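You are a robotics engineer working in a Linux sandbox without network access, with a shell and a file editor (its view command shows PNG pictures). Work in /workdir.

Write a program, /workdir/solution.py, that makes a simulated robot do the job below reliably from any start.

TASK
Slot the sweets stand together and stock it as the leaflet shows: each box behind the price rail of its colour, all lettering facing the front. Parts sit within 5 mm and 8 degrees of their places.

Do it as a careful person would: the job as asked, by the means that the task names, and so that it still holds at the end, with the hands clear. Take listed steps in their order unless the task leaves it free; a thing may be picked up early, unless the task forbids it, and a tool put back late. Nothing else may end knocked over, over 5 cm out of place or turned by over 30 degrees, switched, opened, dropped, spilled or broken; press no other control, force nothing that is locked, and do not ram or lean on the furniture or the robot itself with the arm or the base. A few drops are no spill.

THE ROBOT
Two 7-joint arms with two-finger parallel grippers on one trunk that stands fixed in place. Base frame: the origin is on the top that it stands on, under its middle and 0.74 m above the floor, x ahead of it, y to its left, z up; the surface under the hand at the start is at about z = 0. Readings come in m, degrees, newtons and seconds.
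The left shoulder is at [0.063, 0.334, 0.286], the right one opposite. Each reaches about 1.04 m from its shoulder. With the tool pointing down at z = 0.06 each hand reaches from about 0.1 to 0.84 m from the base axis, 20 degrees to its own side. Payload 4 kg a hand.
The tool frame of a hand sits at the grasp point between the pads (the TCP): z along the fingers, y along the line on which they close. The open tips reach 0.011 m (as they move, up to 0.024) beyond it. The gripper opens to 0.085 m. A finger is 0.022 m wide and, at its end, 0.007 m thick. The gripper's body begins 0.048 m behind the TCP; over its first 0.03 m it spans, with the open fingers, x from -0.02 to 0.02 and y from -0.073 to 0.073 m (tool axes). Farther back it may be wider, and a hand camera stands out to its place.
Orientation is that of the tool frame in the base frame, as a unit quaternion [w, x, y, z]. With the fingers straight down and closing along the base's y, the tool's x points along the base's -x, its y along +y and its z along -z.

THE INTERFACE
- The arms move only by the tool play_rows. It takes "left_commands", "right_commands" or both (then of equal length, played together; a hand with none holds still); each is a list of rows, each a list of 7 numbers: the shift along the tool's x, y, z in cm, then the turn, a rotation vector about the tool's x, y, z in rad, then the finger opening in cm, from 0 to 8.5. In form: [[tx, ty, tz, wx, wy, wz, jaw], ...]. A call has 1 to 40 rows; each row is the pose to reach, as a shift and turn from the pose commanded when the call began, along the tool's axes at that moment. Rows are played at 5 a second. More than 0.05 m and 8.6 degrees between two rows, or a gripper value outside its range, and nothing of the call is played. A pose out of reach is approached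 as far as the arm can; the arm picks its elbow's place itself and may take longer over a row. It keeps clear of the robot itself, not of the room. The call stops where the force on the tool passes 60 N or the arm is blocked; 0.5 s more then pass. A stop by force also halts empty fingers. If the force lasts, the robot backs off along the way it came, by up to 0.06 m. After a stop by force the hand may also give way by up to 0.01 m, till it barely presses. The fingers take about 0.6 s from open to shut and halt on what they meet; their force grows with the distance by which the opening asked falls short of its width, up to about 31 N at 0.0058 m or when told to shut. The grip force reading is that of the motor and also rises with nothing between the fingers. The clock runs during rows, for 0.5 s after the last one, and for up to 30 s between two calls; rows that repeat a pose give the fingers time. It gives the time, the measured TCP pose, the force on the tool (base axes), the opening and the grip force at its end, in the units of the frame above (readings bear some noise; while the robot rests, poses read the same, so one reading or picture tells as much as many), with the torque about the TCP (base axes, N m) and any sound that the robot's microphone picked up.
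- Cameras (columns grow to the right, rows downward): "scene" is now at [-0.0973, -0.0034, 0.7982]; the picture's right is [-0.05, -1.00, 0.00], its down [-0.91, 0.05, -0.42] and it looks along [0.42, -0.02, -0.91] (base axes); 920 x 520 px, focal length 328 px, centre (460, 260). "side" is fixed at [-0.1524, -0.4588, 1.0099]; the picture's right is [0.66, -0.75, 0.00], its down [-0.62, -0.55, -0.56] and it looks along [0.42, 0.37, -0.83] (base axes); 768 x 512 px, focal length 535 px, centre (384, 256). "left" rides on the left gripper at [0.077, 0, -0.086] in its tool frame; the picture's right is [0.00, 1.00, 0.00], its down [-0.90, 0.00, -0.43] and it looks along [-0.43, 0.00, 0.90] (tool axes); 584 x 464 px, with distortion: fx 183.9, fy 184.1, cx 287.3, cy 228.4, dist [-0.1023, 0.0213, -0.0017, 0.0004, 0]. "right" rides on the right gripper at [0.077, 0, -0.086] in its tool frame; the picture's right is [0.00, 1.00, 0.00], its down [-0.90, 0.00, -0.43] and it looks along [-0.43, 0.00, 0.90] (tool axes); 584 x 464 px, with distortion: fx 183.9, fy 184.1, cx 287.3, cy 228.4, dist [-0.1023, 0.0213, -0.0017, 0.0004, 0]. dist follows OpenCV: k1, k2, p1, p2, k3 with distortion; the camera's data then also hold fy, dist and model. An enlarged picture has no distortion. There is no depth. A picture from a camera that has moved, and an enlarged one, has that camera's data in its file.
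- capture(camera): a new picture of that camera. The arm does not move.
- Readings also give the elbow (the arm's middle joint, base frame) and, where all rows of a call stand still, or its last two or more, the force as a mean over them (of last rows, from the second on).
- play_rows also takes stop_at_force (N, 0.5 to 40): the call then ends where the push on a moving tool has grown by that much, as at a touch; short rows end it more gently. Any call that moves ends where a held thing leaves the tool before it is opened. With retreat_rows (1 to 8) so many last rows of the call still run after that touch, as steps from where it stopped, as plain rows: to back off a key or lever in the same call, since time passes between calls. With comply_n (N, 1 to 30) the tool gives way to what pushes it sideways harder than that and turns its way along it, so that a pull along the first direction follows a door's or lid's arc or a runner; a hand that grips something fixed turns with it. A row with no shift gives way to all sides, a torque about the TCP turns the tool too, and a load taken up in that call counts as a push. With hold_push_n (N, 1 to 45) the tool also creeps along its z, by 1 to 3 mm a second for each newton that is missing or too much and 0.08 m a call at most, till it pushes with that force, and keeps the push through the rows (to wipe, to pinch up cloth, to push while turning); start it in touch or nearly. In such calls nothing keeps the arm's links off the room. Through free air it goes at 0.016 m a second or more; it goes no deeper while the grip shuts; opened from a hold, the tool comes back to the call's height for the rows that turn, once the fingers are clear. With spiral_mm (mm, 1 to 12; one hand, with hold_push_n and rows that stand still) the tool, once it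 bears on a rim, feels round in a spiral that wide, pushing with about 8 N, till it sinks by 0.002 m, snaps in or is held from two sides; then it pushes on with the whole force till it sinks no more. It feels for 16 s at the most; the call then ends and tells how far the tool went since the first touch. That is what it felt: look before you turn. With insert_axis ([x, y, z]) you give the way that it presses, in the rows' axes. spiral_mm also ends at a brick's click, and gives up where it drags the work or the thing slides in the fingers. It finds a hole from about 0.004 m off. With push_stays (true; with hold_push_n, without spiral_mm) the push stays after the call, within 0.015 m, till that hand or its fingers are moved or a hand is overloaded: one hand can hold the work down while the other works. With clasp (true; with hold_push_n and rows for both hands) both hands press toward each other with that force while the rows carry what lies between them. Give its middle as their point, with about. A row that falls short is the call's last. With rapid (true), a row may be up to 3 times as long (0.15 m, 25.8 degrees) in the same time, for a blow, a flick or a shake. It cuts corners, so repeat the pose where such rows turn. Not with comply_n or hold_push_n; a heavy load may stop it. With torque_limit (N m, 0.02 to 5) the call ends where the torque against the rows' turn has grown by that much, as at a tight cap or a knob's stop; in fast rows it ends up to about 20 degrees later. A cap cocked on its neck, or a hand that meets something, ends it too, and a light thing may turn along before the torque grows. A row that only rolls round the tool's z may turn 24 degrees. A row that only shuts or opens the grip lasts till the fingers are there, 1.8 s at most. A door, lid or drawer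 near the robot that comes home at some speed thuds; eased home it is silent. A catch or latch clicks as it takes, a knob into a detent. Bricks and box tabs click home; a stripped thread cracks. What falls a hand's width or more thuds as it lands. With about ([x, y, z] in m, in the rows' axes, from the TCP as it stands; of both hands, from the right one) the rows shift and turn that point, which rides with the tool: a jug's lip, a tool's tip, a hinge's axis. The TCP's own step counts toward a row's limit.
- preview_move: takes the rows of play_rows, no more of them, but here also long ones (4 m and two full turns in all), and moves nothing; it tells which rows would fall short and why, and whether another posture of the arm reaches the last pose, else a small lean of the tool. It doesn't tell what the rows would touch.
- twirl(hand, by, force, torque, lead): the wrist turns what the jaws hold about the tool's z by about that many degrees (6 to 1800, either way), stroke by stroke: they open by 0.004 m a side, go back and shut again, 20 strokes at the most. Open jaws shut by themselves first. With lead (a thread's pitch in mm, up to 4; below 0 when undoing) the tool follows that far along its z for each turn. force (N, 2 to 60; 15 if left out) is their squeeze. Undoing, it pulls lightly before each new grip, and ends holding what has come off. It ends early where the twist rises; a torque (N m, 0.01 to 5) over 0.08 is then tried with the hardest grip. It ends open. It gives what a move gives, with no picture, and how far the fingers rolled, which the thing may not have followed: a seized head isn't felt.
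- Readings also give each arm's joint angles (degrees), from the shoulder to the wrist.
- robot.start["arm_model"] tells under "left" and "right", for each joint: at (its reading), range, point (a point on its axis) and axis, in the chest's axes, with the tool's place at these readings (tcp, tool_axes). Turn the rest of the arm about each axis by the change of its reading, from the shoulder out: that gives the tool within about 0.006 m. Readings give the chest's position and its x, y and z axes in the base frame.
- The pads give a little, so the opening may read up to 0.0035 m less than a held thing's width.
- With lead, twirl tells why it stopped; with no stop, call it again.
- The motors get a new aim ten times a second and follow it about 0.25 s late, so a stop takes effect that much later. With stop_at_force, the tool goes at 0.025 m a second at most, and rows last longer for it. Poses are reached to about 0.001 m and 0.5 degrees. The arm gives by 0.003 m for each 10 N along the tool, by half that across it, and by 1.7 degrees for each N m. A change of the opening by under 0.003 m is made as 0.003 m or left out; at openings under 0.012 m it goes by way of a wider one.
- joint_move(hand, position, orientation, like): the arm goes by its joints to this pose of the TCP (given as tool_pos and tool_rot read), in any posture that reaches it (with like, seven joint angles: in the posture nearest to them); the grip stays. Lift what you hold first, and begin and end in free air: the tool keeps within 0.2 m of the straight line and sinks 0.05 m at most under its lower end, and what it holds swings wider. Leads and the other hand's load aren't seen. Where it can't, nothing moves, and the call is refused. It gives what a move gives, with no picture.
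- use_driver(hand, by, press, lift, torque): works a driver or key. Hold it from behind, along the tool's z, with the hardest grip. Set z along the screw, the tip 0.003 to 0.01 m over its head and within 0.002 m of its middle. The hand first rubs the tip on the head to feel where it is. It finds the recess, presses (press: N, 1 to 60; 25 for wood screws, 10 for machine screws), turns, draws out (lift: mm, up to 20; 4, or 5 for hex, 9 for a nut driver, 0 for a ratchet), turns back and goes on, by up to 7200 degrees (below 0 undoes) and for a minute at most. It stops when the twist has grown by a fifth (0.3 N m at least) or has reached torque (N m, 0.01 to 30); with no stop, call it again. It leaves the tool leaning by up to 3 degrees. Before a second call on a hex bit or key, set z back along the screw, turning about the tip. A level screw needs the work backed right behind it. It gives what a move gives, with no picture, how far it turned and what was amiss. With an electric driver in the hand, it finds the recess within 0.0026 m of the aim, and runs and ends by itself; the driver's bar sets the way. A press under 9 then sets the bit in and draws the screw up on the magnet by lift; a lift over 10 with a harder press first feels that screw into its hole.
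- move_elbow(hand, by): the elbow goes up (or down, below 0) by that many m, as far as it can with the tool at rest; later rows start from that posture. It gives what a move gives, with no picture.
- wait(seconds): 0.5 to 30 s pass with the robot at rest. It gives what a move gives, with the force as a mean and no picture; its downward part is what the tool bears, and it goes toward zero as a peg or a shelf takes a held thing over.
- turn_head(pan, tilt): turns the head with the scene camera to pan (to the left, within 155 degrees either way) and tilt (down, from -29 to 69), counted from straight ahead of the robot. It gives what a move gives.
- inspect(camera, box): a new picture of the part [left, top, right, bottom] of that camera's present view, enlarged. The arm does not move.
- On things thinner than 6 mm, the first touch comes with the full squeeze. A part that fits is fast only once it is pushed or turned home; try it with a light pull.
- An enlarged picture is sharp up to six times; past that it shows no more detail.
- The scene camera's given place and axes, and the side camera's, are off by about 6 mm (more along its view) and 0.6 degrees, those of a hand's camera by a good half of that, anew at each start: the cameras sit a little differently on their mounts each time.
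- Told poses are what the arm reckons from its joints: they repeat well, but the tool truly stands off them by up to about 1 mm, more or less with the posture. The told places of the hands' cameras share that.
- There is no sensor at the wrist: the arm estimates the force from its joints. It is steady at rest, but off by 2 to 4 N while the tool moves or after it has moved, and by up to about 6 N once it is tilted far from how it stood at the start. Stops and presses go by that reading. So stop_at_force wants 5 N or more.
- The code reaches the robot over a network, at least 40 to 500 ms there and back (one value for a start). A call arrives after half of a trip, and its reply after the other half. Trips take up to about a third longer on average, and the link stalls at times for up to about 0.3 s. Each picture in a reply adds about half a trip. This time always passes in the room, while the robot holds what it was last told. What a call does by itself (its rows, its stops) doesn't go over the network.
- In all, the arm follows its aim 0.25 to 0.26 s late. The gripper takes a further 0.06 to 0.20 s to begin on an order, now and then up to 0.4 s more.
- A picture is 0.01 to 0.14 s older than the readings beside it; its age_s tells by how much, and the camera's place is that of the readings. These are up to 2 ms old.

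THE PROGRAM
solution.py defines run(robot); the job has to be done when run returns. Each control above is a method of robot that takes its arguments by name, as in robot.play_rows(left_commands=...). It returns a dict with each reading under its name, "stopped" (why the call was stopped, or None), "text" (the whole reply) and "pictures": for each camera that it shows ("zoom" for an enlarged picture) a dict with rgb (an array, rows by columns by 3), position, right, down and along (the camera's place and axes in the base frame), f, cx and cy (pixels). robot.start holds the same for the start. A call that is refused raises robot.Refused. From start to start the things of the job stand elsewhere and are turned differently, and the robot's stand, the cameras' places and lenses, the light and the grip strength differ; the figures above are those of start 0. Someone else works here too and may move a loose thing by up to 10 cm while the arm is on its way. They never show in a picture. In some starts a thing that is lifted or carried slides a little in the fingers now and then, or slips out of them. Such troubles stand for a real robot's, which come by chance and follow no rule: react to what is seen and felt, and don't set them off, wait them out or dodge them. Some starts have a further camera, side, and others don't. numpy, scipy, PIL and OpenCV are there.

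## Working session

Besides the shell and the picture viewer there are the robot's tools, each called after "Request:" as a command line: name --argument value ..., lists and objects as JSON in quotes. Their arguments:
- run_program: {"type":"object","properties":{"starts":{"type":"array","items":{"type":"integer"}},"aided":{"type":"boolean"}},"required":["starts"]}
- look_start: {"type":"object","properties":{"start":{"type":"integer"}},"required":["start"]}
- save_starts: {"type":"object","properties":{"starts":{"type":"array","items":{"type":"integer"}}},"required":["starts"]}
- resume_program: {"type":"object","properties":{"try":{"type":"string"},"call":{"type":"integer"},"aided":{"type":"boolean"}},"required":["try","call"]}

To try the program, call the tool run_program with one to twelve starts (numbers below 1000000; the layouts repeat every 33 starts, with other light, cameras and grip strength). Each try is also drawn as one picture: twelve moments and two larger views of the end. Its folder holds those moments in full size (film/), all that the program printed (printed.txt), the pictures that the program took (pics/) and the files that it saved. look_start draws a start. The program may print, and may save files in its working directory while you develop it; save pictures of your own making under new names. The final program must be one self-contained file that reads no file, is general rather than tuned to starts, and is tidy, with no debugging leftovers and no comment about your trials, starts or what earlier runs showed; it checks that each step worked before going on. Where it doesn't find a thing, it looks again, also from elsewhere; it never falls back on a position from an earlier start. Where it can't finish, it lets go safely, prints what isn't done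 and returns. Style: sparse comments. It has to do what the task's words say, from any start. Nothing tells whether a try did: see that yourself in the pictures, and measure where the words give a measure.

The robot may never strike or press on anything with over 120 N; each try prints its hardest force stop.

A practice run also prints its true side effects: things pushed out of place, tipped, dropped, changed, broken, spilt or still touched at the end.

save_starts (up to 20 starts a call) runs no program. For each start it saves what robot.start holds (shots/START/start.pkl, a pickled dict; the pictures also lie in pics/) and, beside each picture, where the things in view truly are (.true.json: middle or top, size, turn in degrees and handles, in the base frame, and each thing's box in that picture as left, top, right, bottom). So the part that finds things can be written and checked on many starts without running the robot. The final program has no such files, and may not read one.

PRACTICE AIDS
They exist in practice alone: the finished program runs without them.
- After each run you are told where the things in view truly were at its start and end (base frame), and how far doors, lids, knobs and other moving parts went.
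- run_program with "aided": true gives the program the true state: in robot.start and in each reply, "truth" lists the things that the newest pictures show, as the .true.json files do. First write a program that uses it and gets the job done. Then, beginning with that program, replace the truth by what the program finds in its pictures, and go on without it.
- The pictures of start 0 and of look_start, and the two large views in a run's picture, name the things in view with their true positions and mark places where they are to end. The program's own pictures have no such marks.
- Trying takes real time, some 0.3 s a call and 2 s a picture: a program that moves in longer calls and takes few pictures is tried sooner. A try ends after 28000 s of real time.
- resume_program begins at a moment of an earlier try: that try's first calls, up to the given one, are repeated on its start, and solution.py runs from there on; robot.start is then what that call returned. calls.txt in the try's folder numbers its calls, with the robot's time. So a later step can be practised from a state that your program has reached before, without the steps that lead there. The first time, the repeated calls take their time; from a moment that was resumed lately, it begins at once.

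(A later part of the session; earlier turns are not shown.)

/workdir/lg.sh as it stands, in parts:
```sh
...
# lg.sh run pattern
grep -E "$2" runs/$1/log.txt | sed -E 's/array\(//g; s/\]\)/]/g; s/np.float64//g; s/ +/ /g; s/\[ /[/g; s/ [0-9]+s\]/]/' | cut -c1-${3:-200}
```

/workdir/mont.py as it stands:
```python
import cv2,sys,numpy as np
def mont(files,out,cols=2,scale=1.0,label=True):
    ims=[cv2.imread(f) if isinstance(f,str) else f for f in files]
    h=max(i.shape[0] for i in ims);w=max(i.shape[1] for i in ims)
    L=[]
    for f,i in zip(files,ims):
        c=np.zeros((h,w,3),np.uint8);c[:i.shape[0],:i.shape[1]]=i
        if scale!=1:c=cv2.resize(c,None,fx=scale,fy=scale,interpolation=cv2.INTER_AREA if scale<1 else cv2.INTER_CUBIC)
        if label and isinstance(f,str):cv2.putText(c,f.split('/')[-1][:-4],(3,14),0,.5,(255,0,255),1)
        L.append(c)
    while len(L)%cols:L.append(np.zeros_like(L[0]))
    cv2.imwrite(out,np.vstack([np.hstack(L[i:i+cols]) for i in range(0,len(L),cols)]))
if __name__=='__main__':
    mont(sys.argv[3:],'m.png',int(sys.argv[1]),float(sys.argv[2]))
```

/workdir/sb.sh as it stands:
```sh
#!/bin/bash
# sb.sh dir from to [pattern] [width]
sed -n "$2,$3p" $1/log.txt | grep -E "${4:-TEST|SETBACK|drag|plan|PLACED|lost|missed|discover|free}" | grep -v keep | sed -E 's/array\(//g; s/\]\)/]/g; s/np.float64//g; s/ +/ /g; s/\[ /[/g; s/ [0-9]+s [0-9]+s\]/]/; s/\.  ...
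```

```bash
cd /workdir && for s in 78 81; do echo == $s; tail -120 runs/015_start$s/log.txt | grep -E "blue rail|rail blue|free|SETBACK|PLACED|keep.*(audit|discover)" | sed -E 's/ +/ /g; s/\[ /[/g; s/ [0-9]+s [0-9]+s\]/]/' | cut -c1-140; done; for s in 67 71 80 75 68 76; do echo == $s; grep -E "sits blue rail" runs/015_start$s/log.txt | sed -E 's/ +/ /g; s/\[ /[/g; s/ [0-9]+s [0-9]+s\]/]/' | tail -5; done
```

```text
== 78
[542] PLACED left red box [0.4 0.01 0.47 0.17 0.13 0.05] 0.94
[559] PLACED middle red box [-0.95 0.14 1.15 -0.24 0.01 0.09] 0.89
[577] PLACED right red box [0.55 0.6 1.26 0.23 -0.04 0.15] 0.89
[580] orient blue rail [-0. 0.02 -0.02 -0.02]
[580] sits blue rail 0.85 30 [-2.94 -0.78 25.81 -179.75 -0.15 -7.87]
[580] keep 146 audit ['blue rail']
[586] orient blue rail [-0.03 0.02 -0.03 -0.02]
[586] sits blue rail 0.76 79 [-2.69 -1.01 25.72 179.75 -0. 7.83]
[586] lost blue rail [444. -140. 129.]
[593] orient blue rail [0.02 -0.04 -0.02 -0.02]
[593] orient blue rail [0.06 -0.02 -0.02 -0.02]
[593] orient blue rail [0.06 -0.02 -0.02 -0.02]
[593] free [446. -140. 114. 0. -8. -0.] 0.93 level []
[593] discover rail blue [444. -140. 127.] 0.93 82
[593] keep 147 discover [446.15 -139.99 114.29 0.14 -8.46 -0.11]
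[593] keep 148 discover [446.15 -139.99 114.29 0.14 -8.46 -0.11]
[593] keep 149 discover [446.15 -139.99 114.29 0.14 -8.46 -0.11]
[599] orient blue rail [0.06 -0.02 -0.02 -0.02]
[599] orient blue rail [0.06 -0.02 -0.02 -0.02]
[599] orient blue rail [0.06 -0.02 -0.02 -0.02]
[599] free [446. -140. 115. 0. -8. -0.] 0.88 level []
[599] discover rail blue [444. -140. 128.] 0.88 93
[599] keep 150 discover [446.05 -139.75 114.69 0.1 -7.71 -0.21]
[599] keep 151 discover [446.05 -139.75 114.69 0.1 -7.71 -0.21]
[599] keep 152 discover [446.05 -139.75 114.69 0.1 -7.71 -0.21]
[601] keep 153 audit []
[601] SETBACK there is no way to bring the blue rail to its place
== 81
[565] free [262. 87. 1. 0. 0. 168.] 0.0 level []
[565] free [274. 172. -1. -0. -0. 165.] 0.89 level [np.float64(0.89)]
[565] keep 138 discover [273.55 171.91 -0. -0. -0. 165.32]
[565] keep 139 discover [273.55 171.91 -0. -0. -0. 165.32]
[565] keep 140 discover [273.55 171.91 -0. -0. -0. 165.32]
[571] free [273. 172. 0. 0. 0. 165.] 0.91 level [np.float64(0.92)]
[571] keep 141 discover [273.35 171.97 0. 0. 0. 165.38]
[571] keep 142 discover [273.35 171.97 0. 0. 0. 165.38]
[571] keep 143 discover [273.35 171.97 0. 0. 0. 165.38]
[573] orient blue rail [-0.04 0.06 -0.02 -0.02]
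[573] sits blue rail 0.94 33 [-2.92 -0.34 25.77 179.84 -0.04 6.54]
[573] keep 144 audit ['blue rail']
[579] orient blue rail [-0.04 0.03 -0.02 -0.02]
[579] sits blue rail 0.82 80 [-2.68 0.49 25.76 -179.75 -0.31 -7.79]
[579] lost blue rail [442. 61. 129.]
[585] orient blue rail [-0.14 0.11 -0.02 -0.02]
[585] orient blue rail [0.09 -0.1 -0.02 -0.02]
[585] orient blue rail [-0.02 0.06 -0.02 -0.02]
[585] free [445. 60. 115. -0. -9. -0.] 0.89 level []
[585] discover rail blue [443. 60. 128.] 0.89 81
[585] keep 145 discover [444.52 60.34 115.44 -0.23 -8.72 -0.08]
[585] keep 146 discover [444.52 60.34 115.44 -0.23 -8.72 -0.08]
[585] keep 147 discover [444.52 60.34 115.44 -0.23 -8.72 -0.08]
[592] orient blue rail [0.06 -0.02 -0.02 -0.02]
[592] orient blue rail [0.09 -0.11 -0.02 -0.02]
[592] orient blue rail [0.06 -0.02 -0.02 -0.02]
[592] free [444. 61. 115. 0. -8. 0.] 0.89 level []
[592] discover rail blue [443. 61. 128.] 0.89 90
[592] keep 148 discover [444.5 60.68 115.07 0.19 -8.02 0.27]
[592] keep 149 discover [444.5 60.68 115.07 0.19 -8.02 0.27]
[592] keep 150 discover [444.5 60.68 115.07 0.19 -8.02 0.27]
[594] keep 151 audit []
[594] SETBACK there is no way to bring the blue rail to its place
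== 67
[348] sits blue rail 0.85 30 [0.38 0.58 -0.2 0.38 -5.12 0.18]
[388] sits blue rail 0.88 31 [0.46 0.38 -0.16 0.35 -4.19 0.09]
[529] sits blue rail 0.85 30 [0.03 -0.05 -0.22 0.07 -5.64 -0.07]
[550] sits blue rail 0.91 32 [0.44 0.59 -0.18 0.16 -6.49 0.12]
[590] sits blue rail 0.94 33 [0.22 0.2 -0.26 0.17 -6.22 0.16]
== 71
[347] sits blue rail 0.83 29 [-0.02 0.13 -0.18 0.39 -4.93 0.31]
[493] sits blue rail 0.9 32 [-0.09 -0.19 -0.21 0.46 -4.67 0.37]
[526] sits blue rail 0.95 34 [-0.04 -0.26 -0.22 0.48 -4.61 0.39]
[615] sits blue rail 0.99 35 [0.02 -0.56 -0.18 0.49 -5.05 0.35]
== 80
[417] sits blue rail 0.97 34 [-0.29 0.21 -0.21 0.17 -5.44 0.25]
[446] sits blue rail 0.95 34 [-0.38 0.13 -0.16 0.09 -5.41 0.13]
[468] sits blue rail 0.9 32 [-0.69 -0.17 -0.13 0.13 -6.01 0.14]
[621] sits blue rail 0.94 33 [-2.93 -0.38 25.73 -179.54 -0.12 -8.68]
[627] sits blue rail 0.78 80 [0.15 0.23 -0.34 0.07 -5.95 -0.05]
== 75
[584] sits blue rail 0.87 90 [0.08 -0.31 -0.7 0.02 -5.46 -0.14]
[608] sits blue rail 0.85 30 [-3.3 -0.24 25.86 179.69 -0.2 6.96]
[614] sits blue rail 0.85 88 [-0.44 -0.62 -0.82 0.04 -4.9 -0.16]
[738] sits blue rail 0.91 32 [-2.94 -0.42 25.87 179.74 0.09 5.97]
[744] sits blue rail 0.83 83 [-3.21 -0.87 25.95 -179.65 -0.43 -7.14]
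== 68
[452] sits blue rail 0.98 34 [-0.45 -0.59 -0.24 0.33 -4.96 0.38]
[521] sits blue rail 0.83 29 [-0.5 -1.08 -0.1 0.18 -5.28 0.17]
[551] sits blue rail 0.83 29 [-0.47 -1.09 -0.09 0.2 -5.36 0.17]
[592] sits blue rail 0.93 34 [0.52 -0.66 -0.08 0.67 -7.97 0.78]
[598] sits blue rail 0.82 86 [1.28 -0.77 0.08 -0.03 -9.67 0.2 ]
== 76
[476] sits blue rail 0.91 32 [-1.4 0.39 -0.09 -0.03 -3.85 -0.1 ]
[508] sits blue rail 0.89 31 [-2.93 0.09 25.84 -179.89 0.04 -5.85]
[514] sits blue rail 0.8 79 [0.11 0.79 -0.7 0.21 -5.71 0.11]
[662] sits blue rail 0.94 33 [-3. 0.06 25.86 179.89 -0.08 5.56]
[668] sits blue rail 0.8 83 [0.29 0.82 1.12 0.06 -8.64 -0.1 ]
```

```bash
cd /workdir && cat src/p2_vision.py
```

```text
# ---------------------------------------------------------------- vision

TONES = {
    'yellow': lambda r, g, b: (np.minimum(r, g) - 1.6 * b) / .6,
    'red': lambda r, g, b: (r - 1.2 * np.maximum(g, b) - 1.2 * abs(g - b)) / .7,
    'green': lambda r, g, b: (g - 1.07 * np.maximum(r, b)) / .3,
    'blue': lambda r, g, b: (b - 1.1 * np.maximum(r, g)) / .5,
    'tan': lambda r, g, b: np.minimum(r - 1.1 * b, np.minimum(5 * (b - .28 * r), 6 * (g - .58 * r))) / .45,
    'white': lambda r, g, b: np.log(np.minimum(np.minimum(r, g), b) + .15) / .55 + 3,
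}
FAR = 3000.


def sample(image, uv):
    shape = uv.shape[:-1]
    uv = uv.reshape(-1, shape[-1], 2).astype(np.float32)
    out = cv2.remap(image, uv, None, cv2.INTER_LINEAR, borderMode=cv2.BORDER_REPLICATE)
    return out.reshape(shape + image.shape[2:])


def told_pose(picture):
    axes = np.array([picture['right'], picture['down'], picture['along']]).T
    return pose(1000 * np.array(picture['position']), Rotation.from_matrix(axes).as_matrix())


class Camera:
    def __init__(self, picture):
        self.lens = {k: v for k, v in picture.items() if k != 'rgb'}
        self.size = picture['rgb'].shape[1::-1]
        self.offset = np.eye(4)
        rgb = picture['rgb'][::4, ::4].reshape(-1, 3).astype(float)
        rgb = rgb[(rgb.min(1) > 50) & (rgb.max(1) < 240)]
        self.gains = np.ones(3)
        for spread in (.3, .15):
            even = rgb * self.gains
            grey = rgb[np.ptp(even, axis=1) < spread * even.max(1)]
            if len(grey) > 100:
                self.gains = 1 / np.median(grey / grey.mean(1, keepdims=True), 0)

    def frame(self, local):
        """The box in the camera's own picture round points given in its frame."""
        lens = self.lens
        xy = np.clip(local[:, :2] / np.maximum(local[:, 2:], 20), -1.7, 1.7)
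        k, r2 = lens.get('dist', (0, 0)), np.minimum((xy ** 2).sum(1, keepdims=True), 4)
        uv = xy * (1 + k[0] * r2 + k[1] * r2 ** 2) * lens['f'] + (lens['cx'], lens['cy'])
        size = np.array(self.size)
        lo = np.clip(uv.min(0) - 6, 0, size - 60)
        hi = np.clip(uv.max(0) + 6, lo + 58, size - 1)
        return [int(v) for v in (*lo, *hi)]


class View:
    """An undistorted picture, with the robot's body as it stood then."""

    def __init__(self, picture, camera, hands, arms):
        self.told = told_pose(picture)
        self.T = self.told @ camera.offset
        self.f, self.middle = picture['f'], np.array([picture['cx'], picture['cy']])
        self.size = np.array(picture['rgb'].shape[1::-1])
        self.hands, self.arms = hands.grown(1.5), arms
        rgb = (picture['rgb'] * camera.gains).astype(np.float32)
        level = np.clip(np.percentile(rgb[::4, ::4].max(2), 60), 70, 130)
        self.rgb = cv2.GaussianBlur(rgb / np.float32(level), (0, 0), .8)
        self.cache, self.gradients = {}, {}

    @property
    def eye(self):
        return self.T[:3, 3]

    def local(self, P):
        return (P - self.eye) @ self.T[:3, :3]

    def project(self, P):
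        c = self.local(P)
        return c[..., :2] / np.maximum(c[..., 2:], 1) * self.f + self.middle

    def contains(self, uv, border=3):
        return ((uv > border) & (uv < self.size - 1 - border)).all(-1)

    def scale(self, p):
        """Pixels to a mm at the point p."""
        return self.f / max(self.local(p)[2], 30)

    def shows(self, P, scenery):
        ok = self.contains(self.project(P)) & (self.local(P)[:, 2] > 30)
        near = P[ok] + .6 * unit(self.eye - P[ok])
        ok[ok] = ~(Solid.join([self.hands, scenery]).hides(self.eye, near) | spheres_hide(self.arms, self.eye, near))
        return ok

    def tone(self, colour):
        if colour not in self.cache:
            self.cache[colour] = np.maximum(TONES[colour](*self.rgb.transpose(2, 0, 1)), 0)
        return self.cache[colour]

    def slopes(self, colour, blur):
        blur = 2 ** (round(2 * np.log2(np.clip(blur, .7, 8))) / 2)
        if (colour, blur) not in self.gradients:
            if len(self.gradients) > 5:
                del self.gradients[next(iter(self.gradients))]
            soft = cv2.GaussianBlur(self.tone(colour), (0, 0), blur)
            self.gradients[colour, blur] = np.dstack(np.gradient(soft)[::-1]) * np.float32(2.5 * np.hypot(blur, 1.2))
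        return self.gradients[colour, blur]

    def depths(self, scenery=None):
        """How far off the robot or the given scenery is at each pixel; FAR where there is neither."""
        if 'rays' not in self.cache:
            u, v = np.meshgrid(*(np.arange(2.5, n, 6) for n in self.size))
            rays = np.c_[(np.c_[u.ravel(), v.ravel()] - self.middle) / self.f, np.ones(u.size)]
            ends = self.eye + FAR * rays @ self.T[:3, :3].T
            self.cache['rays'] = ends, u.shape, ~(self.hands.hides(self.eye, ends) | spheres_hide(self.arms, self.eye, ends))
        ends, shape, clear = self.cache['rays']
        depths = np.float32(FAR * clear * (1 if scenery is None else scenery.entry(self.eye, ends))).reshape(shape)
        return cv2.resize(depths, tuple(map(int, self.size)), interpolation=cv2.INTER_NEAREST)

    def open_mask(self, scenery=None):
        return cv2.blur(np.float32(self.depths(scenery) >= FAR), (6, 6))

    def mask(self, colour, area, ignored):
        """How surely each pixel is of the colour; white is what is paler than the table in the area."""
        tone = self.tone(colour)
        if colour == 'white':
            table = self.from_above(tone, 0, area, 4.)[self.from_above(self.open_mask(ignored), 0, area, 4.) > .9]
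            return np.clip(1.6 * (tone - np.percentile(table if len(table) else tone, 40)) - .3, 0, 1).astype(np.float32)
        size = int(7 * self.f / self.eye[2]) | 1
        return cv2.morphologyEx(np.clip(4 * tone - (1.6 if colour == 'tan' else .4), 0, 1), cv2.MORPH_CLOSE, np.ones((size, size)))

    def from_above(self, image, z, area, step):
        """The image laid on the level z; rows run along x and columns along y."""
        x, y = np.meshgrid(np.arange(area[0], area[1], step), np.arange(area[2], area[3], step), indexing='ij')
        uv = self.project(np.dstack([x, y, np.full(x.shape, z)]))
        return sample(image, uv) * self.contains(uv, 0)


class Outline:
    """Points on the edges that a view should show of a part; normals point to the side with more of its colour."""

    def __init__(self, view, part, scenery):
        shape, R = part.shape, part.T[:3, :3]
        P, normals = apply(part.T, shape.points), shape.normals @ R.T
        facing = (normals * unit(view.eye - P)[:, None]).sum(2)
        printed = shape.widths[:, 1] == 0
        seen = (facing * np.maximum(shape.widths, .1) * view.scale(part.centre()) > 1.2)
        seen[printed, 1] = False
        up = normals[..., 2]
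        crease = seen.all(1)
        wide = (facing * shape.widths).min(1) * view.scale(part.centre()) > 3
        owner = np.where(crease, up.argmax(1), seen.argmax(1))
        use = seen.any(1) & (~crease | (wide & (abs(up[:, 0] - up[:, 1]) > .5) & shape.creased))
        use[use] = view.shows(P[use], Solid.join([scenery, part.solid().grown(-.25 if shape.creased else -.7)]))
        self.view, self.part, self.points = view, part, shape.points[use]
        self.index = shape.index[use]  #D
        P, inward = P[use], -normals[use, 1 - owner[use]]
        uv = view.project(P)
        t = unit(view.project(P + shape.along[use] @ R.T) - uv)
        n = t[:, ::-1] * (1, -1)
        self.normals = n * np.sign(((view.project(P + inward) - uv) * n).sum(1))[:, None]
        self.crease = crease[use]
        self.weights = np.where(self.crease, .4, 1.)

    def world(self):
        return apply(self.part.T, self.points)

    def score(self, moves, blur):
        """How well the picture's edges agree after each of these moves of the part."""
        if not len(self.points):
            return np.zeros(len(moves))
        every = len(self.points) // 160 + 1
        P = self.world()[::every] @ moves[:, :3, :3].transpose(0, 2, 1) + moves[:, None, :3, 3]
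        slopes = self.view.slopes(self.part.colour, blur * self.view.scale(self.part.centre()))
        rise = (sample(slopes, self.view.project(P)) * self.normals[::every]).sum(2)
        rise = np.where(self.crease[::every], np.maximum(rise, -.5 * rise), rise)
        return np.tanh(2.5 * rise) @ self.weights[::every] * every

    def match(self, reach):
        """The distance in pixels from each point to the nearest fitting edge, and how clear that edge is."""
        view = self.view
        reach = max(1.5, reach * view.scale(self.part.centre()))
        steps = np.arange(-np.ceil(reach) - 2, np.ceil(reach) + 2.1, .5)
        line = view.project(self.world())[:, None] + self.normals[:, None] * steps[:, None]
        rgb, tone = sample(view.rgb, line), sample(view.tone(self.part.colour), line)
        change = norm(rgb[:, 3:-1] - rgb[:, 1:-3], axis=2)
        rise = np.tanh(5 * (tone[:, 4:] - tone[:, :-4]))[:, 1:-1]
        rise[self.crease] = np.maximum(rise, -.5 * rise)[self.crease]
        a, b, c = change[:, :-2], change[:, 1:-1], change[:, 2:]
        steps = steps[3:-3]
        clear = (b >= a) * (b > c) * np.maximum(rise, 0)
        i, k = np.arange(len(line)), (clear * np.sqrt(b) * np.exp(-(steps / reach) ** 2)).argmax(1)
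        a, b, c = a[i, k], b[i, k], c[i, k]
        return steps[k] + .25 * np.clip((a - c) / np.minimum(a - 2 * b + c, -1e-6), -2, 2), clear[i, k]

    def support(self):
        """The weight of the points that lie on an edge, and of all of them."""
        if not len(self.points):
            return 0., 0.
        off, clear = self.match(1.)
        near = abs(off) < max(1., .8 * self.view.scale(self.part.centre()))
        return float(self.weights @ (near * np.clip(3 * clear - .3, 0, 1))), float(self.weights.sum())


class Freedom:
    """A small unknown move, shared by parts or by views, with its likely size along and about the pivot's axes."""

    def __init__(self, members, sigma, pivot=None):
        self.members, self.sigma, self.v = members, np.array(sigma, float), np.zeros(6)
        self.pivots = [m.T if pivot is None else pivot for m in members]

    @classmethod
    def of(cls, part, sigma):
        return cls([part], sigma, part.T @ shift(*part.shape.centre))

    def moves(self, v, i=0):
        return self.pivots[i] @ twist(v) @ inv(self.pivots[i])

    def take(self, v):
        for i, member in enumerate(self.members):
            member.T = self.moves(v, i) @ member.T
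        self.v += v


def search(outlines, freedom, spread, blurs=(2., 1.2, .7)):
    """Moves the freedom's parts to where their edges agree best within the spread."""
    spread = np.array(spread, float)
    best = np.zeros((1, 6))
    for i, blur in enumerate(blurs):
        if i == 0:
            v = RANDOM.uniform(-1, 1, (3000, 6)) * spread * RANDOM.choice([.4, 1, 1], (3000, 1))
        else:
            v = best[RANDOM.integers(len(best), size=900)] + RANDOM.normal(size=(900, 6)) * spread * .2 / i ** 1.5
        v = np.vstack([best, v])
        score = sum(o.score(freedom.moves(v), blur) for o in outlines)
        score *= 1 - .03 * ((v / np.maximum(spread, 1e-3)) ** 2).sum(1)
        best = v[np.argsort(-score)[:10]]
    freedom.take(best[0])


def refine(outlines, freedoms, reaches=(2., 1.2, .8)):
    """Robust least squares of the freedoms on the edges found."""
    outlines = [o for o in outlines if len(o.points)]
    prior = 1 / np.maximum(np.concatenate([f.sigma for f in freedoms]), 1e-3) ** 2
    for reach in reaches if outlines else ():
        rows, offs, clears, sigmas, scales = [], [], [], [], []
        for o in outlines:
            view, P = o.view, o.world()
            c = view.local(P)
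            pull = np.c_[o.normals, -(o.normals * c[:, :2]).sum(1) / c[:, 2]] * view.f / c[:, 2:] @ view.T[:3, :3].T
            J = np.zeros((len(P), len(freedoms), 6))
            for k, freedom in enumerate(freedoms):
                for member, F in zip(freedom.members, freedom.pivots):
                    if member is o.part or member is view:
                        row = np.c_[pull @ F[:3, :3], np.radians(np.cross(P - F[:3, 3], pull)) @ F[:3, :3]]
                        J[:, k] += -row if member is view else row
            off, clear = o.match(reach)
            rows.append(J.reshape(len(P), -1))
            offs.append(off)
            clears.append(clear * o.weights)
            sigmas.append(np.hypot(.5, .25 * view.f / c[:, 2]))
            scales.append(np.maximum(.5, .4 * reach * view.f / c[:, 2]))
        J, off, clear, sigma, scale = map(np.concatenate, (rows, offs, clears, sigmas, scales))
        sofar, step = np.concatenate([f.v for f in freedoms]), np.zeros(len(prior))
        for _ in range(6):
            w = clear / sigma ** 2 / (1 + ((off - J @ step) / scale) ** 2) ** 1.5
            step = np.linalg.solve(J.T * w @ J + np.diag(prior), J.T @ (w * off) - prior * sofar)
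        for freedom, v in zip(freedoms, step.reshape(-1, 6)):
            freedom.take(v)


def agreement(outlines):
    """The share of the outline that lies on edges, and the amount."""
    on, whole = np.sum([o.support() for o in outlines], 0)
    return on / max(whole, 1), on


def locate(part, view, scenery, spread, sigma=None):
    """Fits a part that is within the spread of where it is thought to be."""
    sigma = spread if sigma is None else sigma
    freedom = Freedom([part], sigma, pose(part.centre())) if part.fallen() else Freedom.of(part, sigma)
    search([Outline(view, part, scenery)], freedom, spread)
    for reaches in ((2., 1.4), (1., .8)):
        refine([Outline(view, part, scenery)], [freedom], reaches)
    return agreement([Outline(view, part, scenery)])


def oblong(length, width, yaw, step):
    n = int(np.hypot(length, width) / 2 / step) + 2
    x, y = np.mgrid[-n:n + 1, -n:n + 1] * step
    c, s = np.cos(np.radians(yaw)), np.sin(np.radians(yaw))
    return abs(c * x + s * y) - width / 2, abs(c * y - s * x) - length / 2


# Levels at which the colour must show, then the footprint along y and x, and the foot's height.
FOOTPRINTS = {'base': ((22,), 240, 224, 0), 'shelf': ((18,), 220, 56, 8), 'header': ((66,), 230, 5, 6),
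              'rail': ((34,), 170, 5, 10), 'box': ((6, 28, 50), 26, 26, 0)}


def guesses(view, kind, colour, area, ignored, count):
    """Rough poses at which the view shows the part's footprint in its colour."""
    levels, length, width, foot = FOOTPRINTS[kind]
    step = 4. if kind == 'base' else 3.
    seen = view.from_above(view.open_mask(ignored), levels[-1], area, step) > .9
    if not seen.any():
        return []
    mask = view.mask(colour, area, ignored)
    cover = np.float32(np.min([view.from_above(mask, z, area, step) for z in levels], 0) * seen)
    yaws = (0,) if kind == 'box' else np.arange(-45, 45, 3.) if kind == 'base' else np.arange(-90, 90, 4.)
    best, best_yaw = np.full(cover.shape, -9., np.float32), np.zeros(cover.shape)
    for yaw in yaws:
        across, along = oblong(length, width, yaw, step)
        out = np.maximum(across, along)
        inside = np.clip(.5 - out / step, 0, 1)
        ring = (along > 3) & (along < 30) & (across < 0) if width < 10 else (out > 3) & (out < 12)
        kernel = inside / inside.sum() - (0 if kind == 'box' else .8) * ring / ring.sum()
        if width < 10:
            behind = (across > 4) & (across < 10) & (along < 0)
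            kernel -= .5 * behind / behind.sum()
        score = cv2.filter2D(cover, -1, np.float32(kernel), borderType=cv2.BORDER_CONSTANT)
        best_yaw[score > best] = yaw
        best = np.maximum(best, score)
    found = []
    x, y = np.mgrid[:best.shape[0], :best.shape[1]] * step + np.array(area[::2])[:, None, None]
    while len(found) < count and best.max() > .25:
        i = np.unravel_index(best.argmax(), best.shape)
        T = flat(x[i], y[i], foot, best_yaw[i])
        found.append(T)
        u, v = (x - x[i]) * T[0, 0] + (y - y[i]) * T[1, 0], (y - y[i]) * T[0, 0] - (x - x[i]) * T[1, 0]
        best[(abs(u) < max(25, .9 * width)) & (abs(v) < max(25, .6 * length))] = -9
    return found


def settle(kind, colour, T, view, scenery):
    """Fits a part to a rough pose; gives the part, the share of its outline that is found, and the amount."""
    if kind == 'box':
        starts, spread = [T @ turn(Z, a) for a in range(0, 180, 12)], (12, 12, 0, 0, 0, 7)
    elif kind in ('shelf', 'base'):
        starts, spread = [T @ turn(Z, a) for a in range(0, 360, 180 if kind == 'shelf' else 90)], (9, 14, 0, 0, 0, 4)
    else:
        starts, spread = [T], (9, 14, 0, 0, 0, 4)
    parts = [Part(kind, colour, start) for start in starts]
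    if kind == 'box':
        moves = RANDOM.uniform(-1, 1, (250, 6)) * spread

        def promise(part):
            outline = Outline(view, part, scenery)
            return outline.score(Freedom.of(part, spread).moves(moves), 2.).max() / (outline.weights.sum() + 10)
        parts = sorted(parts, key=promise)[-3:]
    results = []
    for part in parts:
        result = locate(part, view, scenery, spread, np.add(spread, (0, 0, 1, .15, .15, 0)))
        if kind == 'shelf':
            result = locate(part, view, scenery, (4, 4, 6, 5, 14, 1.5))
        if kind == 'base':
            result = locate(part, view, scenery, (9, 9, 14, .4, .4, 1), (9, 9, 14, 1.5, 1.5, 2))
        results.append((part, *result))
    return max(results, key=lambda r: r[1] * r[2])


def detect(view, kind, colour, area, scenery, ignored, count):
    return [settle(kind, colour, T, view, scenery) for T in guesses(view, kind, colour, area, ignored, count)]


# ---------------------------------------------------------------- vision of parts that lie anyhow

def grid(ys, zs):
    return np.array(list(itertools.product(ys, zs)), float)


def circle(z, radius):
    a = np.linspace(0, 2 * np.pi, 20, endpoint=False)
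    return np.c_[radius * np.cos(a), z + radius * np.sin(a)]


# Spots (y, z) of the front that bear white ink, and spots that are bare.
LETTERING = {'box': (circle(19, 7.8), np.vstack([circle(19, 2.5), grid((-14, 14), np.arange(12, 27, 2))])),
             'rail': (grid(np.arange(-38, 39, 1.5), (18, 20)), grid(np.arange(-38, 39, 3), (6, 8))),
             'header': (grid(np.arange(-70, 71, 3), (39, 45)), grid(np.arange(-70, 71, 6), (17, 23)))}


def legibility(view, part, scenery):
    """Above zero where the view shows the lettering as the part's pose has it, below where it should but doesn't."""
    score = 0.
    for T in [part.T, part.T @ turn(Z, 180)][:(part.kind in LETTERING) + (part.kind == 'box')]:
        facing = T[:3, 0] @ unit(part.centre() - view.eye)
        spots = [apply(T, np.c_[np.full(len(s), -part.shape.size[0] / 2), s]) for s in LETTERING[part.kind]]
        shown = [view.shows(P, scenery) for P in spots]
        share = min(s.mean() for s in shown)
        if facing > .2 and share > .3:
            ink, bare = (sample(view.rgb, view.project(P[s])) for P, s in zip(spots, shown))
            contrast = (ink.min(1).mean() - bare.min(1).mean()) / max(ink.max(1).mean(), .1)
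            score += facing * share * (contrast - .06)
    return score


def orient(part, views, scenery, likely, by_edges=False):
    """Settles which way round the part is, by its lettering and its edges."""
    options = [Part(part.kind, part.colour, part.T @ flip) for flip in part.shape.flips]
    worth = np.array([sum(legibility(v, p, scenery) for v in views) + .02 * (p.T * likely)[:3, :3].sum() for p in options])
    if by_edges and part.kind not in ('box', 'rail'):
        on, whole = np.sum([[Outline(view, p, scenery).support() for p in options] for view in views], 0).T
        worth += (2 * on - whole) / max(whole.max(), 30)
    note('    orient', part, worth)  #D
    part.T = options[worth.argmax()].T


class Traces:
    """Where a view shows a colour that no known part accounts for."""

    def __init__(self, view, alike, area, scenery):
        self.view, self.colour, self.blurred, signs = view, next(iter(alike)), {}, []
        self.mm = view.f / view.eye[2]
        self.depths = cv2.erode(view.depths(scenery), np.ones((5, 5)))
        inner = view.depths(scenery.grown(-2))
        for colour, solid in alike.items():
            known, mask = view.depths(solid.grown(2)), view.mask(colour, area, scenery)
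            known = cv2.dilate(np.uint8((known < FAR) & (known <= inner)), np.ones((5, 5)))
            sign = np.minimum((3 if colour in ('white', 'tan') else 8) * mask - 1.5, 1)
            signs.append(np.where(known, np.minimum(sign, 0), sign))
        self.signs = cv2.morphologyEx(np.float32(np.max(signs, 0)), cv2.MORPH_CLOSE, self.square(8))

    def square(self, size):
        return np.ones((int(size * self.mm) | 1,) * 2)

    def open(self, P):
        """Where the points fall in the picture, and whether nothing known hides them."""
        uv, depth = self.view.project(P), self.view.local(P)[..., 2]
        return uv, self.view.contains(uv) & (depth > 30) & (depth < sample(self.depths, uv) + 3)

    def at(self, P, blur):
        """For each point: 1 where it may be of the part, less than 0 where it can't, 0 where it isn't shown."""
        if blur not in self.blurred:
            self.blurred = {blur: cv2.GaussianBlur(self.signs, (0, 0), blur * self.mm) if blur else
                            cv2.dilate(self.signs, self.square(5))}
        uv, shown = self.open(P)
        return sample(self.blurred[blur], uv) * shown

    def contour(self, P, normals, blur):
        """How well the picture bears out those of the edge points that lie on the silhouette."""
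        uv, shown = self.open(P)
        facing = (normals * (self.view.eye - P)[..., None, :]).sum(-1)
        inward = -unit((abs(facing[..., ::-1, None]) * normals).sum(-2) @ self.view.T[:3, :2])
        rise = (sample(self.view.slopes(self.colour, blur * self.mm), uv) * inward).sum(-1)
        return (np.tanh(2.5 * rise) - .25) * shown * (facing.prod(-1) < 0)


def lumps(traces, area, count):
    """The largest clouds of points at which the views agree that there is something."""
    P = np.stack(np.meshgrid(np.arange(*area[:2], 6.), np.arange(*area[2:], 6.), np.arange(2, 230, 6.), indexing='ij'), -1)
    votes = np.array([[t.at(layer, 0) for layer in P] for t in traces])
    labels, n = ndimage.label(np.where(votes > 0, votes, 2 * votes).sum(0) > 1.3, np.ones((3, 3, 3)))
    sizes = np.bincount(labels.ravel(), np.exp(-P[..., 2] / 70).ravel(), n + 1)[1:]
    return [P[labels == i + 1] for i in np.argsort(-sizes)[:count] if sizes[i] > 10]


def coverings(traces, shape, lump):
    """A few poses at which the shape covers the traces and has its silhouette on edges."""
    skin, faces = shape.solid.skin(140)
    some = RANDOM.permutation(len(shape.points))[:130]
    corners, jumps = shape.solid.corners(), Rotation.create_group('O')
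    jumps = jumps[abs(abs(jumps.as_matrix()) @ shape.size - shape.size).max(1) < 30].as_rotvec(degrees=True)

    def score(T, blur):
        R = T[:, :3, :3].transpose(0, 2, 1)
        P, E, C = ((points - shape.centre) @ R + T[:, None, :3, 3] for points in (skin, shape.points[some], corners))
        total = .02 * np.minimum(C[..., 2].min(1) + 1, 0)
        for t in traces:
            total += (t.at(P, blur) * np.maximum(faces @ R @ unit(t.view.eye - lump.mean(0)), 0)).mean(1)
            if blur < 5:
                total += t.contour(E, shape.normals[some] @ R[:, None], blur).mean(1)
        return total

    n = 4000
    square = Rotation.create_group('O')[RANDOM.integers(24, size=n)]
    spin = Rotation.from_rotvec(RANDOM.normal(size=(n, 3)) * RANDOM.choice((0, .5), (n, 1)) * (1, 1, 0)) \
        * Rotation.from_rotvec(np.outer(RANDOM.uniform(0, np.pi, n), Z))
    T = twist(np.c_[lump[RANDOM.integers(len(lump), size=(n, 3))].mean(1), np.degrees((spin * square).as_rotvec())])
    for blur, kept, rounds in ((6., 80, 4), (3., 40, 5), (1.5, 16, 8), (.7, 8, 6)):
        T = T[np.argsort(-score(T, blur))[:kept]]
        for _ in range(rounds):
            steps = RANDOM.normal(size=(kept, 32, 6)) * blur * shape.per_mm * RANDOM.choice((0, .6, 2), (kept, 32, 6))
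            steps[:, :12] = 0
            steps[:, 1:4, 3:] = jumps[RANDOM.integers(len(jumps), size=(kept, 3))]
            steps[:, 4:12, :3] = np.eye(3)[shape.size.argmax()] * RANDOM.normal(size=(kept, 8, 1)) * shape.size.max() / 7
            trials = T[:, None] @ twist(steps.reshape(-1, 6)).reshape(kept, -1, 4, 4)
            T = trials[np.arange(kept), score(trials.reshape(-1, 4, 4), blur).reshape(kept, -1).argmax(1)]
    return T[np.argsort(-score(T, .7))[:3]] @ pose(-shape.centre)


def merit(result):
    return (result[1] - .4) * result[2]


def resting(part, scenery):
    """Poses near the part's own in which it rests squarely on the table or on the scenery."""
    R, centre = part.T[:3, :3], part.centre()
    i = abs(R[2]).argmax()
    square = pose(centre) @ aligning(R[:, i] * np.sign(R[2, i]), Z) @ pose(-centre) @ part.T
    for level in np.unique(np.round(np.r_[0, scenery.corners()[:, 2].reshape(-1, 8).max(1)], 1)):
        T = shift(z=level - part.shape.solid.at(square).corners()[:, 2].min()) @ square
        solid = part.shape.solid.at(T)
        gap = solid.gap(scenery)
        if norm(solid.corners() - part.solid().corners(), axis=1).max() < 7 and -2.5 < gap and (level == 0 or gap < .5):
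            yield T


def pick_out(kind, colour, views, starts, scenery, likely):
    """Fits a part, however it lies, from the best of the starts; gives it, the share of its outline found, and the amount."""
    eyes = [view.T for view in views]

    def outlines(part):
        return [Outline(view, part, scenery) for view in views]

    def fitted(part, freedom):
        """Lets each view give a little, as no two cameras quite agree."""
        slack = [Freedom([view], np.repeat((norm(view.eye - part.centre()) / 250, .1), 3), pose(part.centre())) for view in views]
        for reaches in ((3., 2.), (1.4, 1., .8)):
            refine(outlines(part), [freedom] + slack, reaches)
        orient(part, views, scenery, likely, True)
        result = (part, *agreement(outlines(part)))
        for view, T in zip(views, eyes):
            view.T = T
        return result

    results = []
    for T in starts:
        part = Part(kind, colour, T)
        for spread in (4, 2):
            orient(part, views, scenery, likely, True)
            freedom = Freedom.of(part, spread * part.shape.per_mm)
            search(outlines(part), freedom, freedom.sigma)
            refine(outlines(part), [freedom])
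        results.append(fitted(part, Freedom.of(part, 3 * part.shape.per_mm)))
    best = max(results, key=merit)
    level = [Part(kind, colour, T) for T in itertools.islice(resting(best[0], scenery), 3 * (best[1] > .4))]
    level = [fitted(part, Freedom([part], (2, 2, 0, 0, 0, 2), pose(part.centre()))) for part in level]
    note('    free', np.round(untwist(best[0].T)), round(best[1], 2), 'level', [round(r[1], 2) for r in level])  #D
    return max((r for r in level if r[1] > best[1] - .05), key=merit, default=best)
```

```bash
cd /workdir && ls runs/015_start80 | grep -v "^k" ; ls runs/015_start80/film runs/015_start80/pics | head -30; ls runs/015_start68 | grep -v "^k"; ls runs | tr '\n' ' '
```

```text
calls.txt
film
film.png
log.txt
pics
printed.txt
replies.pkl
solution.py
runs/015_start80/film:
00_0s.png
01_55s.png
02_95s.png
03_140s.png
04_200s.png
05_285s.png
06_357s.png
07_506s.png
08_706s.png
09_926s.png
10_1029s.png
11_1184s.png

runs/015_start80/pics:
000_left.json
000_left.png
000_right.json
000_right.png
000_scene.json
000_scene.png
000_side.json
000_side.png
005_scene.json
005_scene.png
006_zoom.json
006_zoom.png
008_zoom.json
008_zoom.png
011_zoom.json
log.txt
pics
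printed.txt
replies.pkl
solution.py
002_start0 003_start0 004_start7 005_start7 006_start7 007_start0 007_start4 008_start10 008_start12 008_start16 008_start2 009_start1 009_start10 009_start12 009_start16 009_start2 009_start3 010_start33 010_start35 010_start36 010_start37 010_start38 010_start39 010_start40 010_start41 010_start42 010_start44 010_start46 010_start48 011_start33 011_start35 011_start36 011_start37 011_start38 011_start39 011_start40 011_start41 011_start42 011_start44 011_start46 011_start48 012_start66 012_start69 012_start73 012_start77 013_start67 013_start68 013_start70 013_start71 013_start72 013_start74 014_start36 014_start46 014_start67 014_start70 015_start67 015_start68 015_start70 015_start71 015_start75 015_start76 015_start78 015_start79 015_start80 015_start81 015_start82 015_start83 
```

```bash
cd /workdir && python3 mont.py 2 1 runs/015_start78/k146* runs/015_start78/k147* runs/015_start78/k150* runs/015_start78/k151*
```

```text
(no output)
```

View /workdir/m.png

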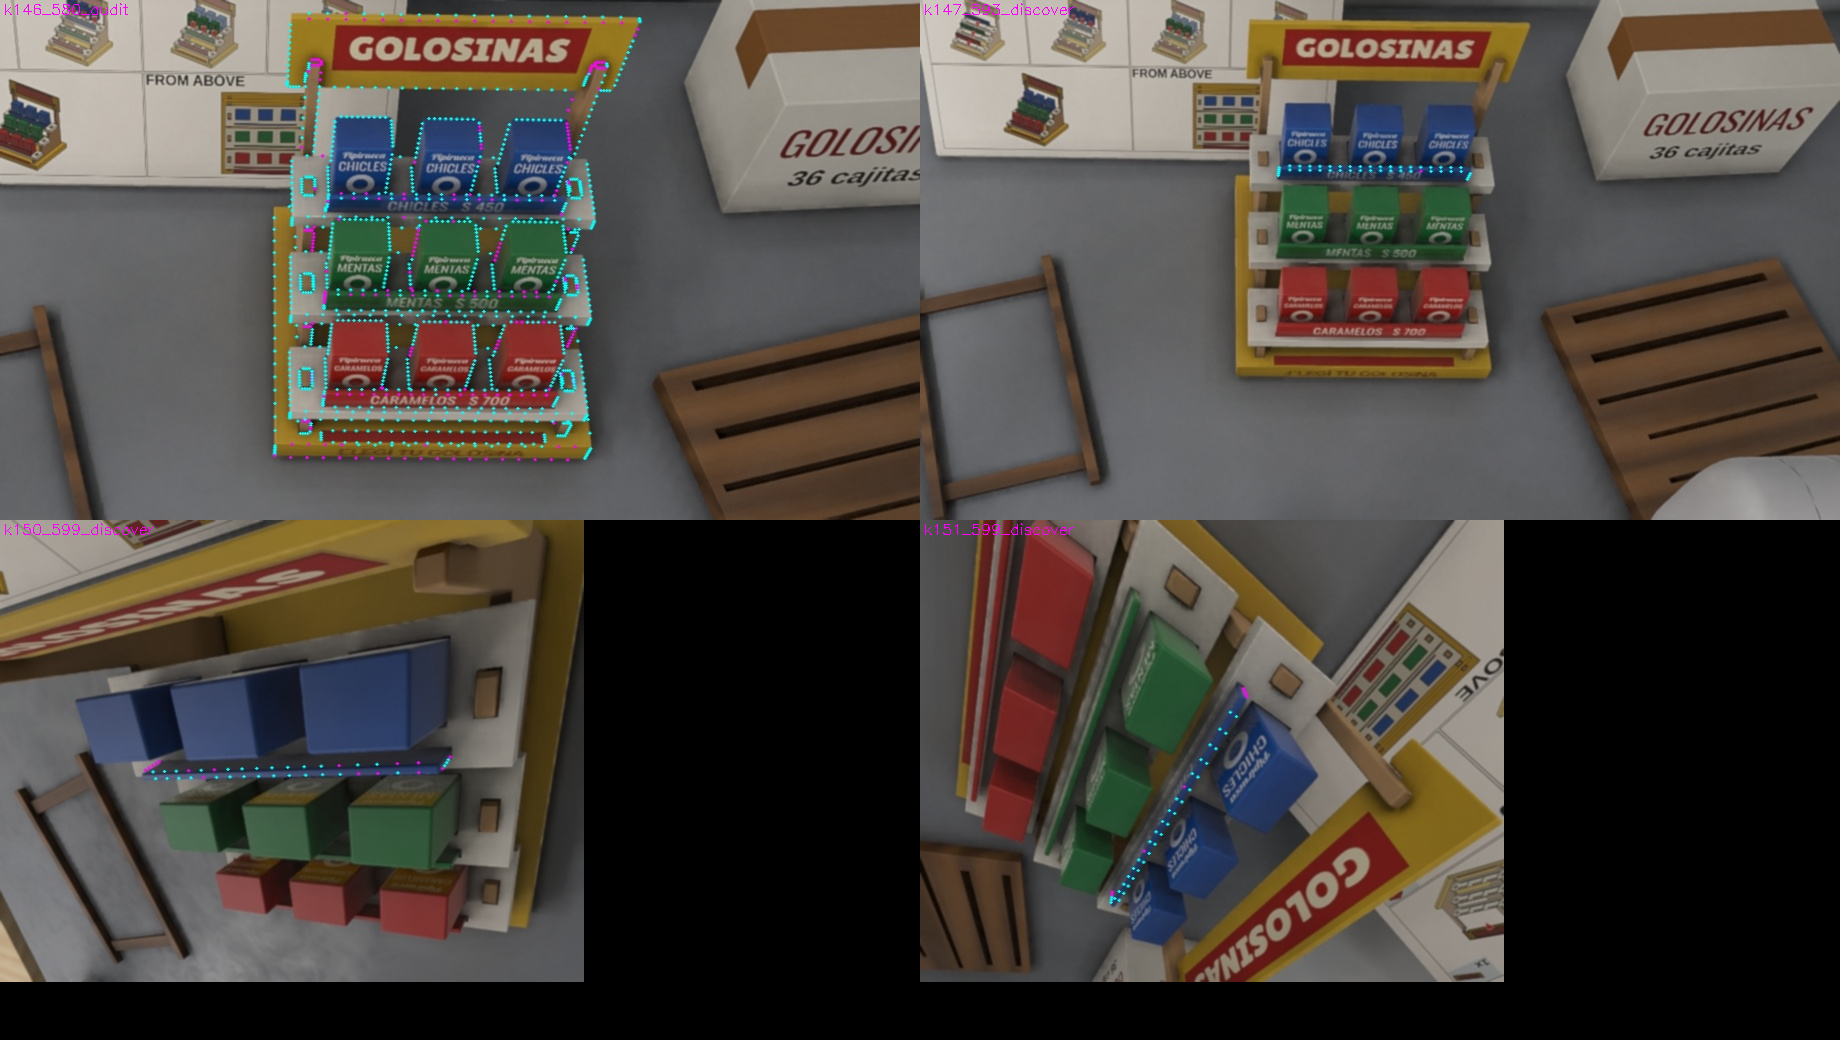

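```bash
cd /workdir && ./sb.sh runs/015_start82 75 400 "discover|free|SETBACK|lost" | head -24; ls runs/015_start82 | grep discover | head -8; ./sb.sh runs/015_start79 58 470 "discover|free|SETBACK|lost|plan|track" | head -40;  ls runs/015_start79 | grep discover | head -12
```

```text
[63] SETBACK the tan side slipped out of the right hand
[65] lost tan side [390 -200 171]
[72] free [377 -202 265 140 106 1] 0.08 level []
[72] discover side tan [383 -208 165] 0.08 45
[72] free [220 -327 86 -97 -66 -128] 0.1 level []
[72] discover side tan [298 -265 95] 0.1 42
[72] free [324 -188 191 141 65 13] 0.1 level []
[72] discover side tan [356 -218 101] 0.1 48
[72] free [250 -218 179 136 41 26] 0.15 level []
[72] discover side tan [298 -263 104] 0.15 66
[72] free [378 -199 266 -109 143 -7] 0.08 level []
[72] discover side tan [383 -205 166] 0.08 49
[72] free [331 -271 198 -39 -172 4] 0.07 level []
[72] discover side tan [324 -274 98] 0.07 22
[72] free [331 -282 207 -22 -178 -4] 0.08 level []
[72] discover side tan [330 -278 107] 0.08 31
[72] free [367 -228 132 -24 -101 41] 0.11 level []
[72] discover side tan [272 -253 114] 0.11 45
[78] free [390 -200 71 -0 0 -107] 0.0 level []
[78] discover side tan [390 -200 171] 0.0 0
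[78] free [137 870 177 119 0 104] 0.21 level []
[78] discover side tan [232 842 168] 0.21 16
[78] free [259 565 1 86 21 21] 0.02 level []
[78] discover side tan [305 476 5] 0.02 3
k020_072_discover.jpg
k021_072_discover.jpg
k022_072_discover.jpg
k023_072_discover.jpg
k024_072_discover.jpg
k025_072_discover.jpg
k026_078_discover.jpg
k027_078_discover.jpg
[42] SETBACK the tan side slipped out of the right hand
[44] lost tan side [434 -358 195]
[51] free [424 -360 298 116 133 4] 0.08 level []
[51] discover side tan [432 -361 198] 0.08 39
[51] free [430 -360 12 14 -13 -86] 0.77 level []
[51] discover side tan [399 -362 108] 0.77 387
[51] free [367 -415 205 106 85 -16] 0.26 level []
[51] discover side tan [394 -480 134] 0.26 105
[51] free [430 -360 12 14 -13 -86] 0.77 level []
[51] discover side tan [399 -362 108] 0.77 386
[51] free [430 -360 12 14 -13 -86] 0.77 level []
[51] discover side tan [399 -362 108] 0.77 386
[51] track tan side [0.56 106.95] [0.53 -7.26 -0.22 1.46 -0.04 -2.39]
[51] track white shelf [0.87 187.69] [1.32 1.14 -1.16 0.14 0.51 0.06]
[51] track white shelf [0.83 151.53] [-1.1 -0.04 0.77 -0.49 -1.08 -0.23]
[51] track red box [0.95 51.51] [-0.74 0.4 0.01 -0.06 0.05 -0.38]
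[51] track red box [0.87 46.93] [0.12 -1.73 0.11 -0.05 0.01 1.08]
[51] track green box [0.9 30.52] [-1.04 0.52 -0.04 0.01 0 0.38]
[51] track green box [0.96 51 ] [1.52 -0.87 -0.15 0 0.09 -2.37]
[51] track green box [0.97 52.13] [-0.19 -0.24 -0.06 -0 -0.09 0.2 ]
[51] track blue box [1 28] [-0.14 -0.14 0.02 0.01 0.01 -0.07]
[51] track blue box [0.93 49.98] [-0.24 -0.14 -0.09 -0.07 0.08 0.24]
[51] free [427 -363 298 119 133 4] 0.07 level []
[51] discover side tan [432 -363 198] 0.07 34
[51] free [430 -360 12 14 -13 -86] 0.83 level []
[51] discover side tan [400 -362 107] 0.83 362
[51] free [430 -360 12 14 -13 -86] 0.83 level []
[51] discover side tan [400 -362 107] 0.83 365
[51] free [430 -360 12 14 -13 -86] 0.83 level []
[51] discover side tan [399 -362 107] 0.83 366
[57] free [431 -357 93 1 1 91] 0.01 level []
[57] discover side tan [433 -357 193] 0.01 1
[57] free [322 645 233 22 165 -46] 0.1 level []
[57] discover side tan [328 592 149] 0.1 30
[57] free [284 199 4 68 69 66] 0.14 level []
[57] discover side tan [384 196 3] 0.14 54
[57] free [284 214 7 69 70 60] 0.14 level []
[57] discover side tan [384 205 3] 0.14 52
[57] free [313 564 271 11 171 -10] 0.04 level []
[57] discover side tan [326 552 173] 0.04 13
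k015_051_discover.jpg
k016_051_discover.jpg
k017_051_discover.jpg
k018_051_discover.jpg
k019_051_discover.jpg
k020_051_discover.jpg
k021_057_discover.jpg
k022_057_discover.jpg
k023_057_discover.jpg
k024_057_discover.jpg
k025_057_discover.jpg
k026_057_discover.jpg
```

```bash
cd /workdir && python3 mont.py 3 .75 runs/015_start82/k02[012]* runs/015_start79/k01[567]*
```

```text
(no output)
```

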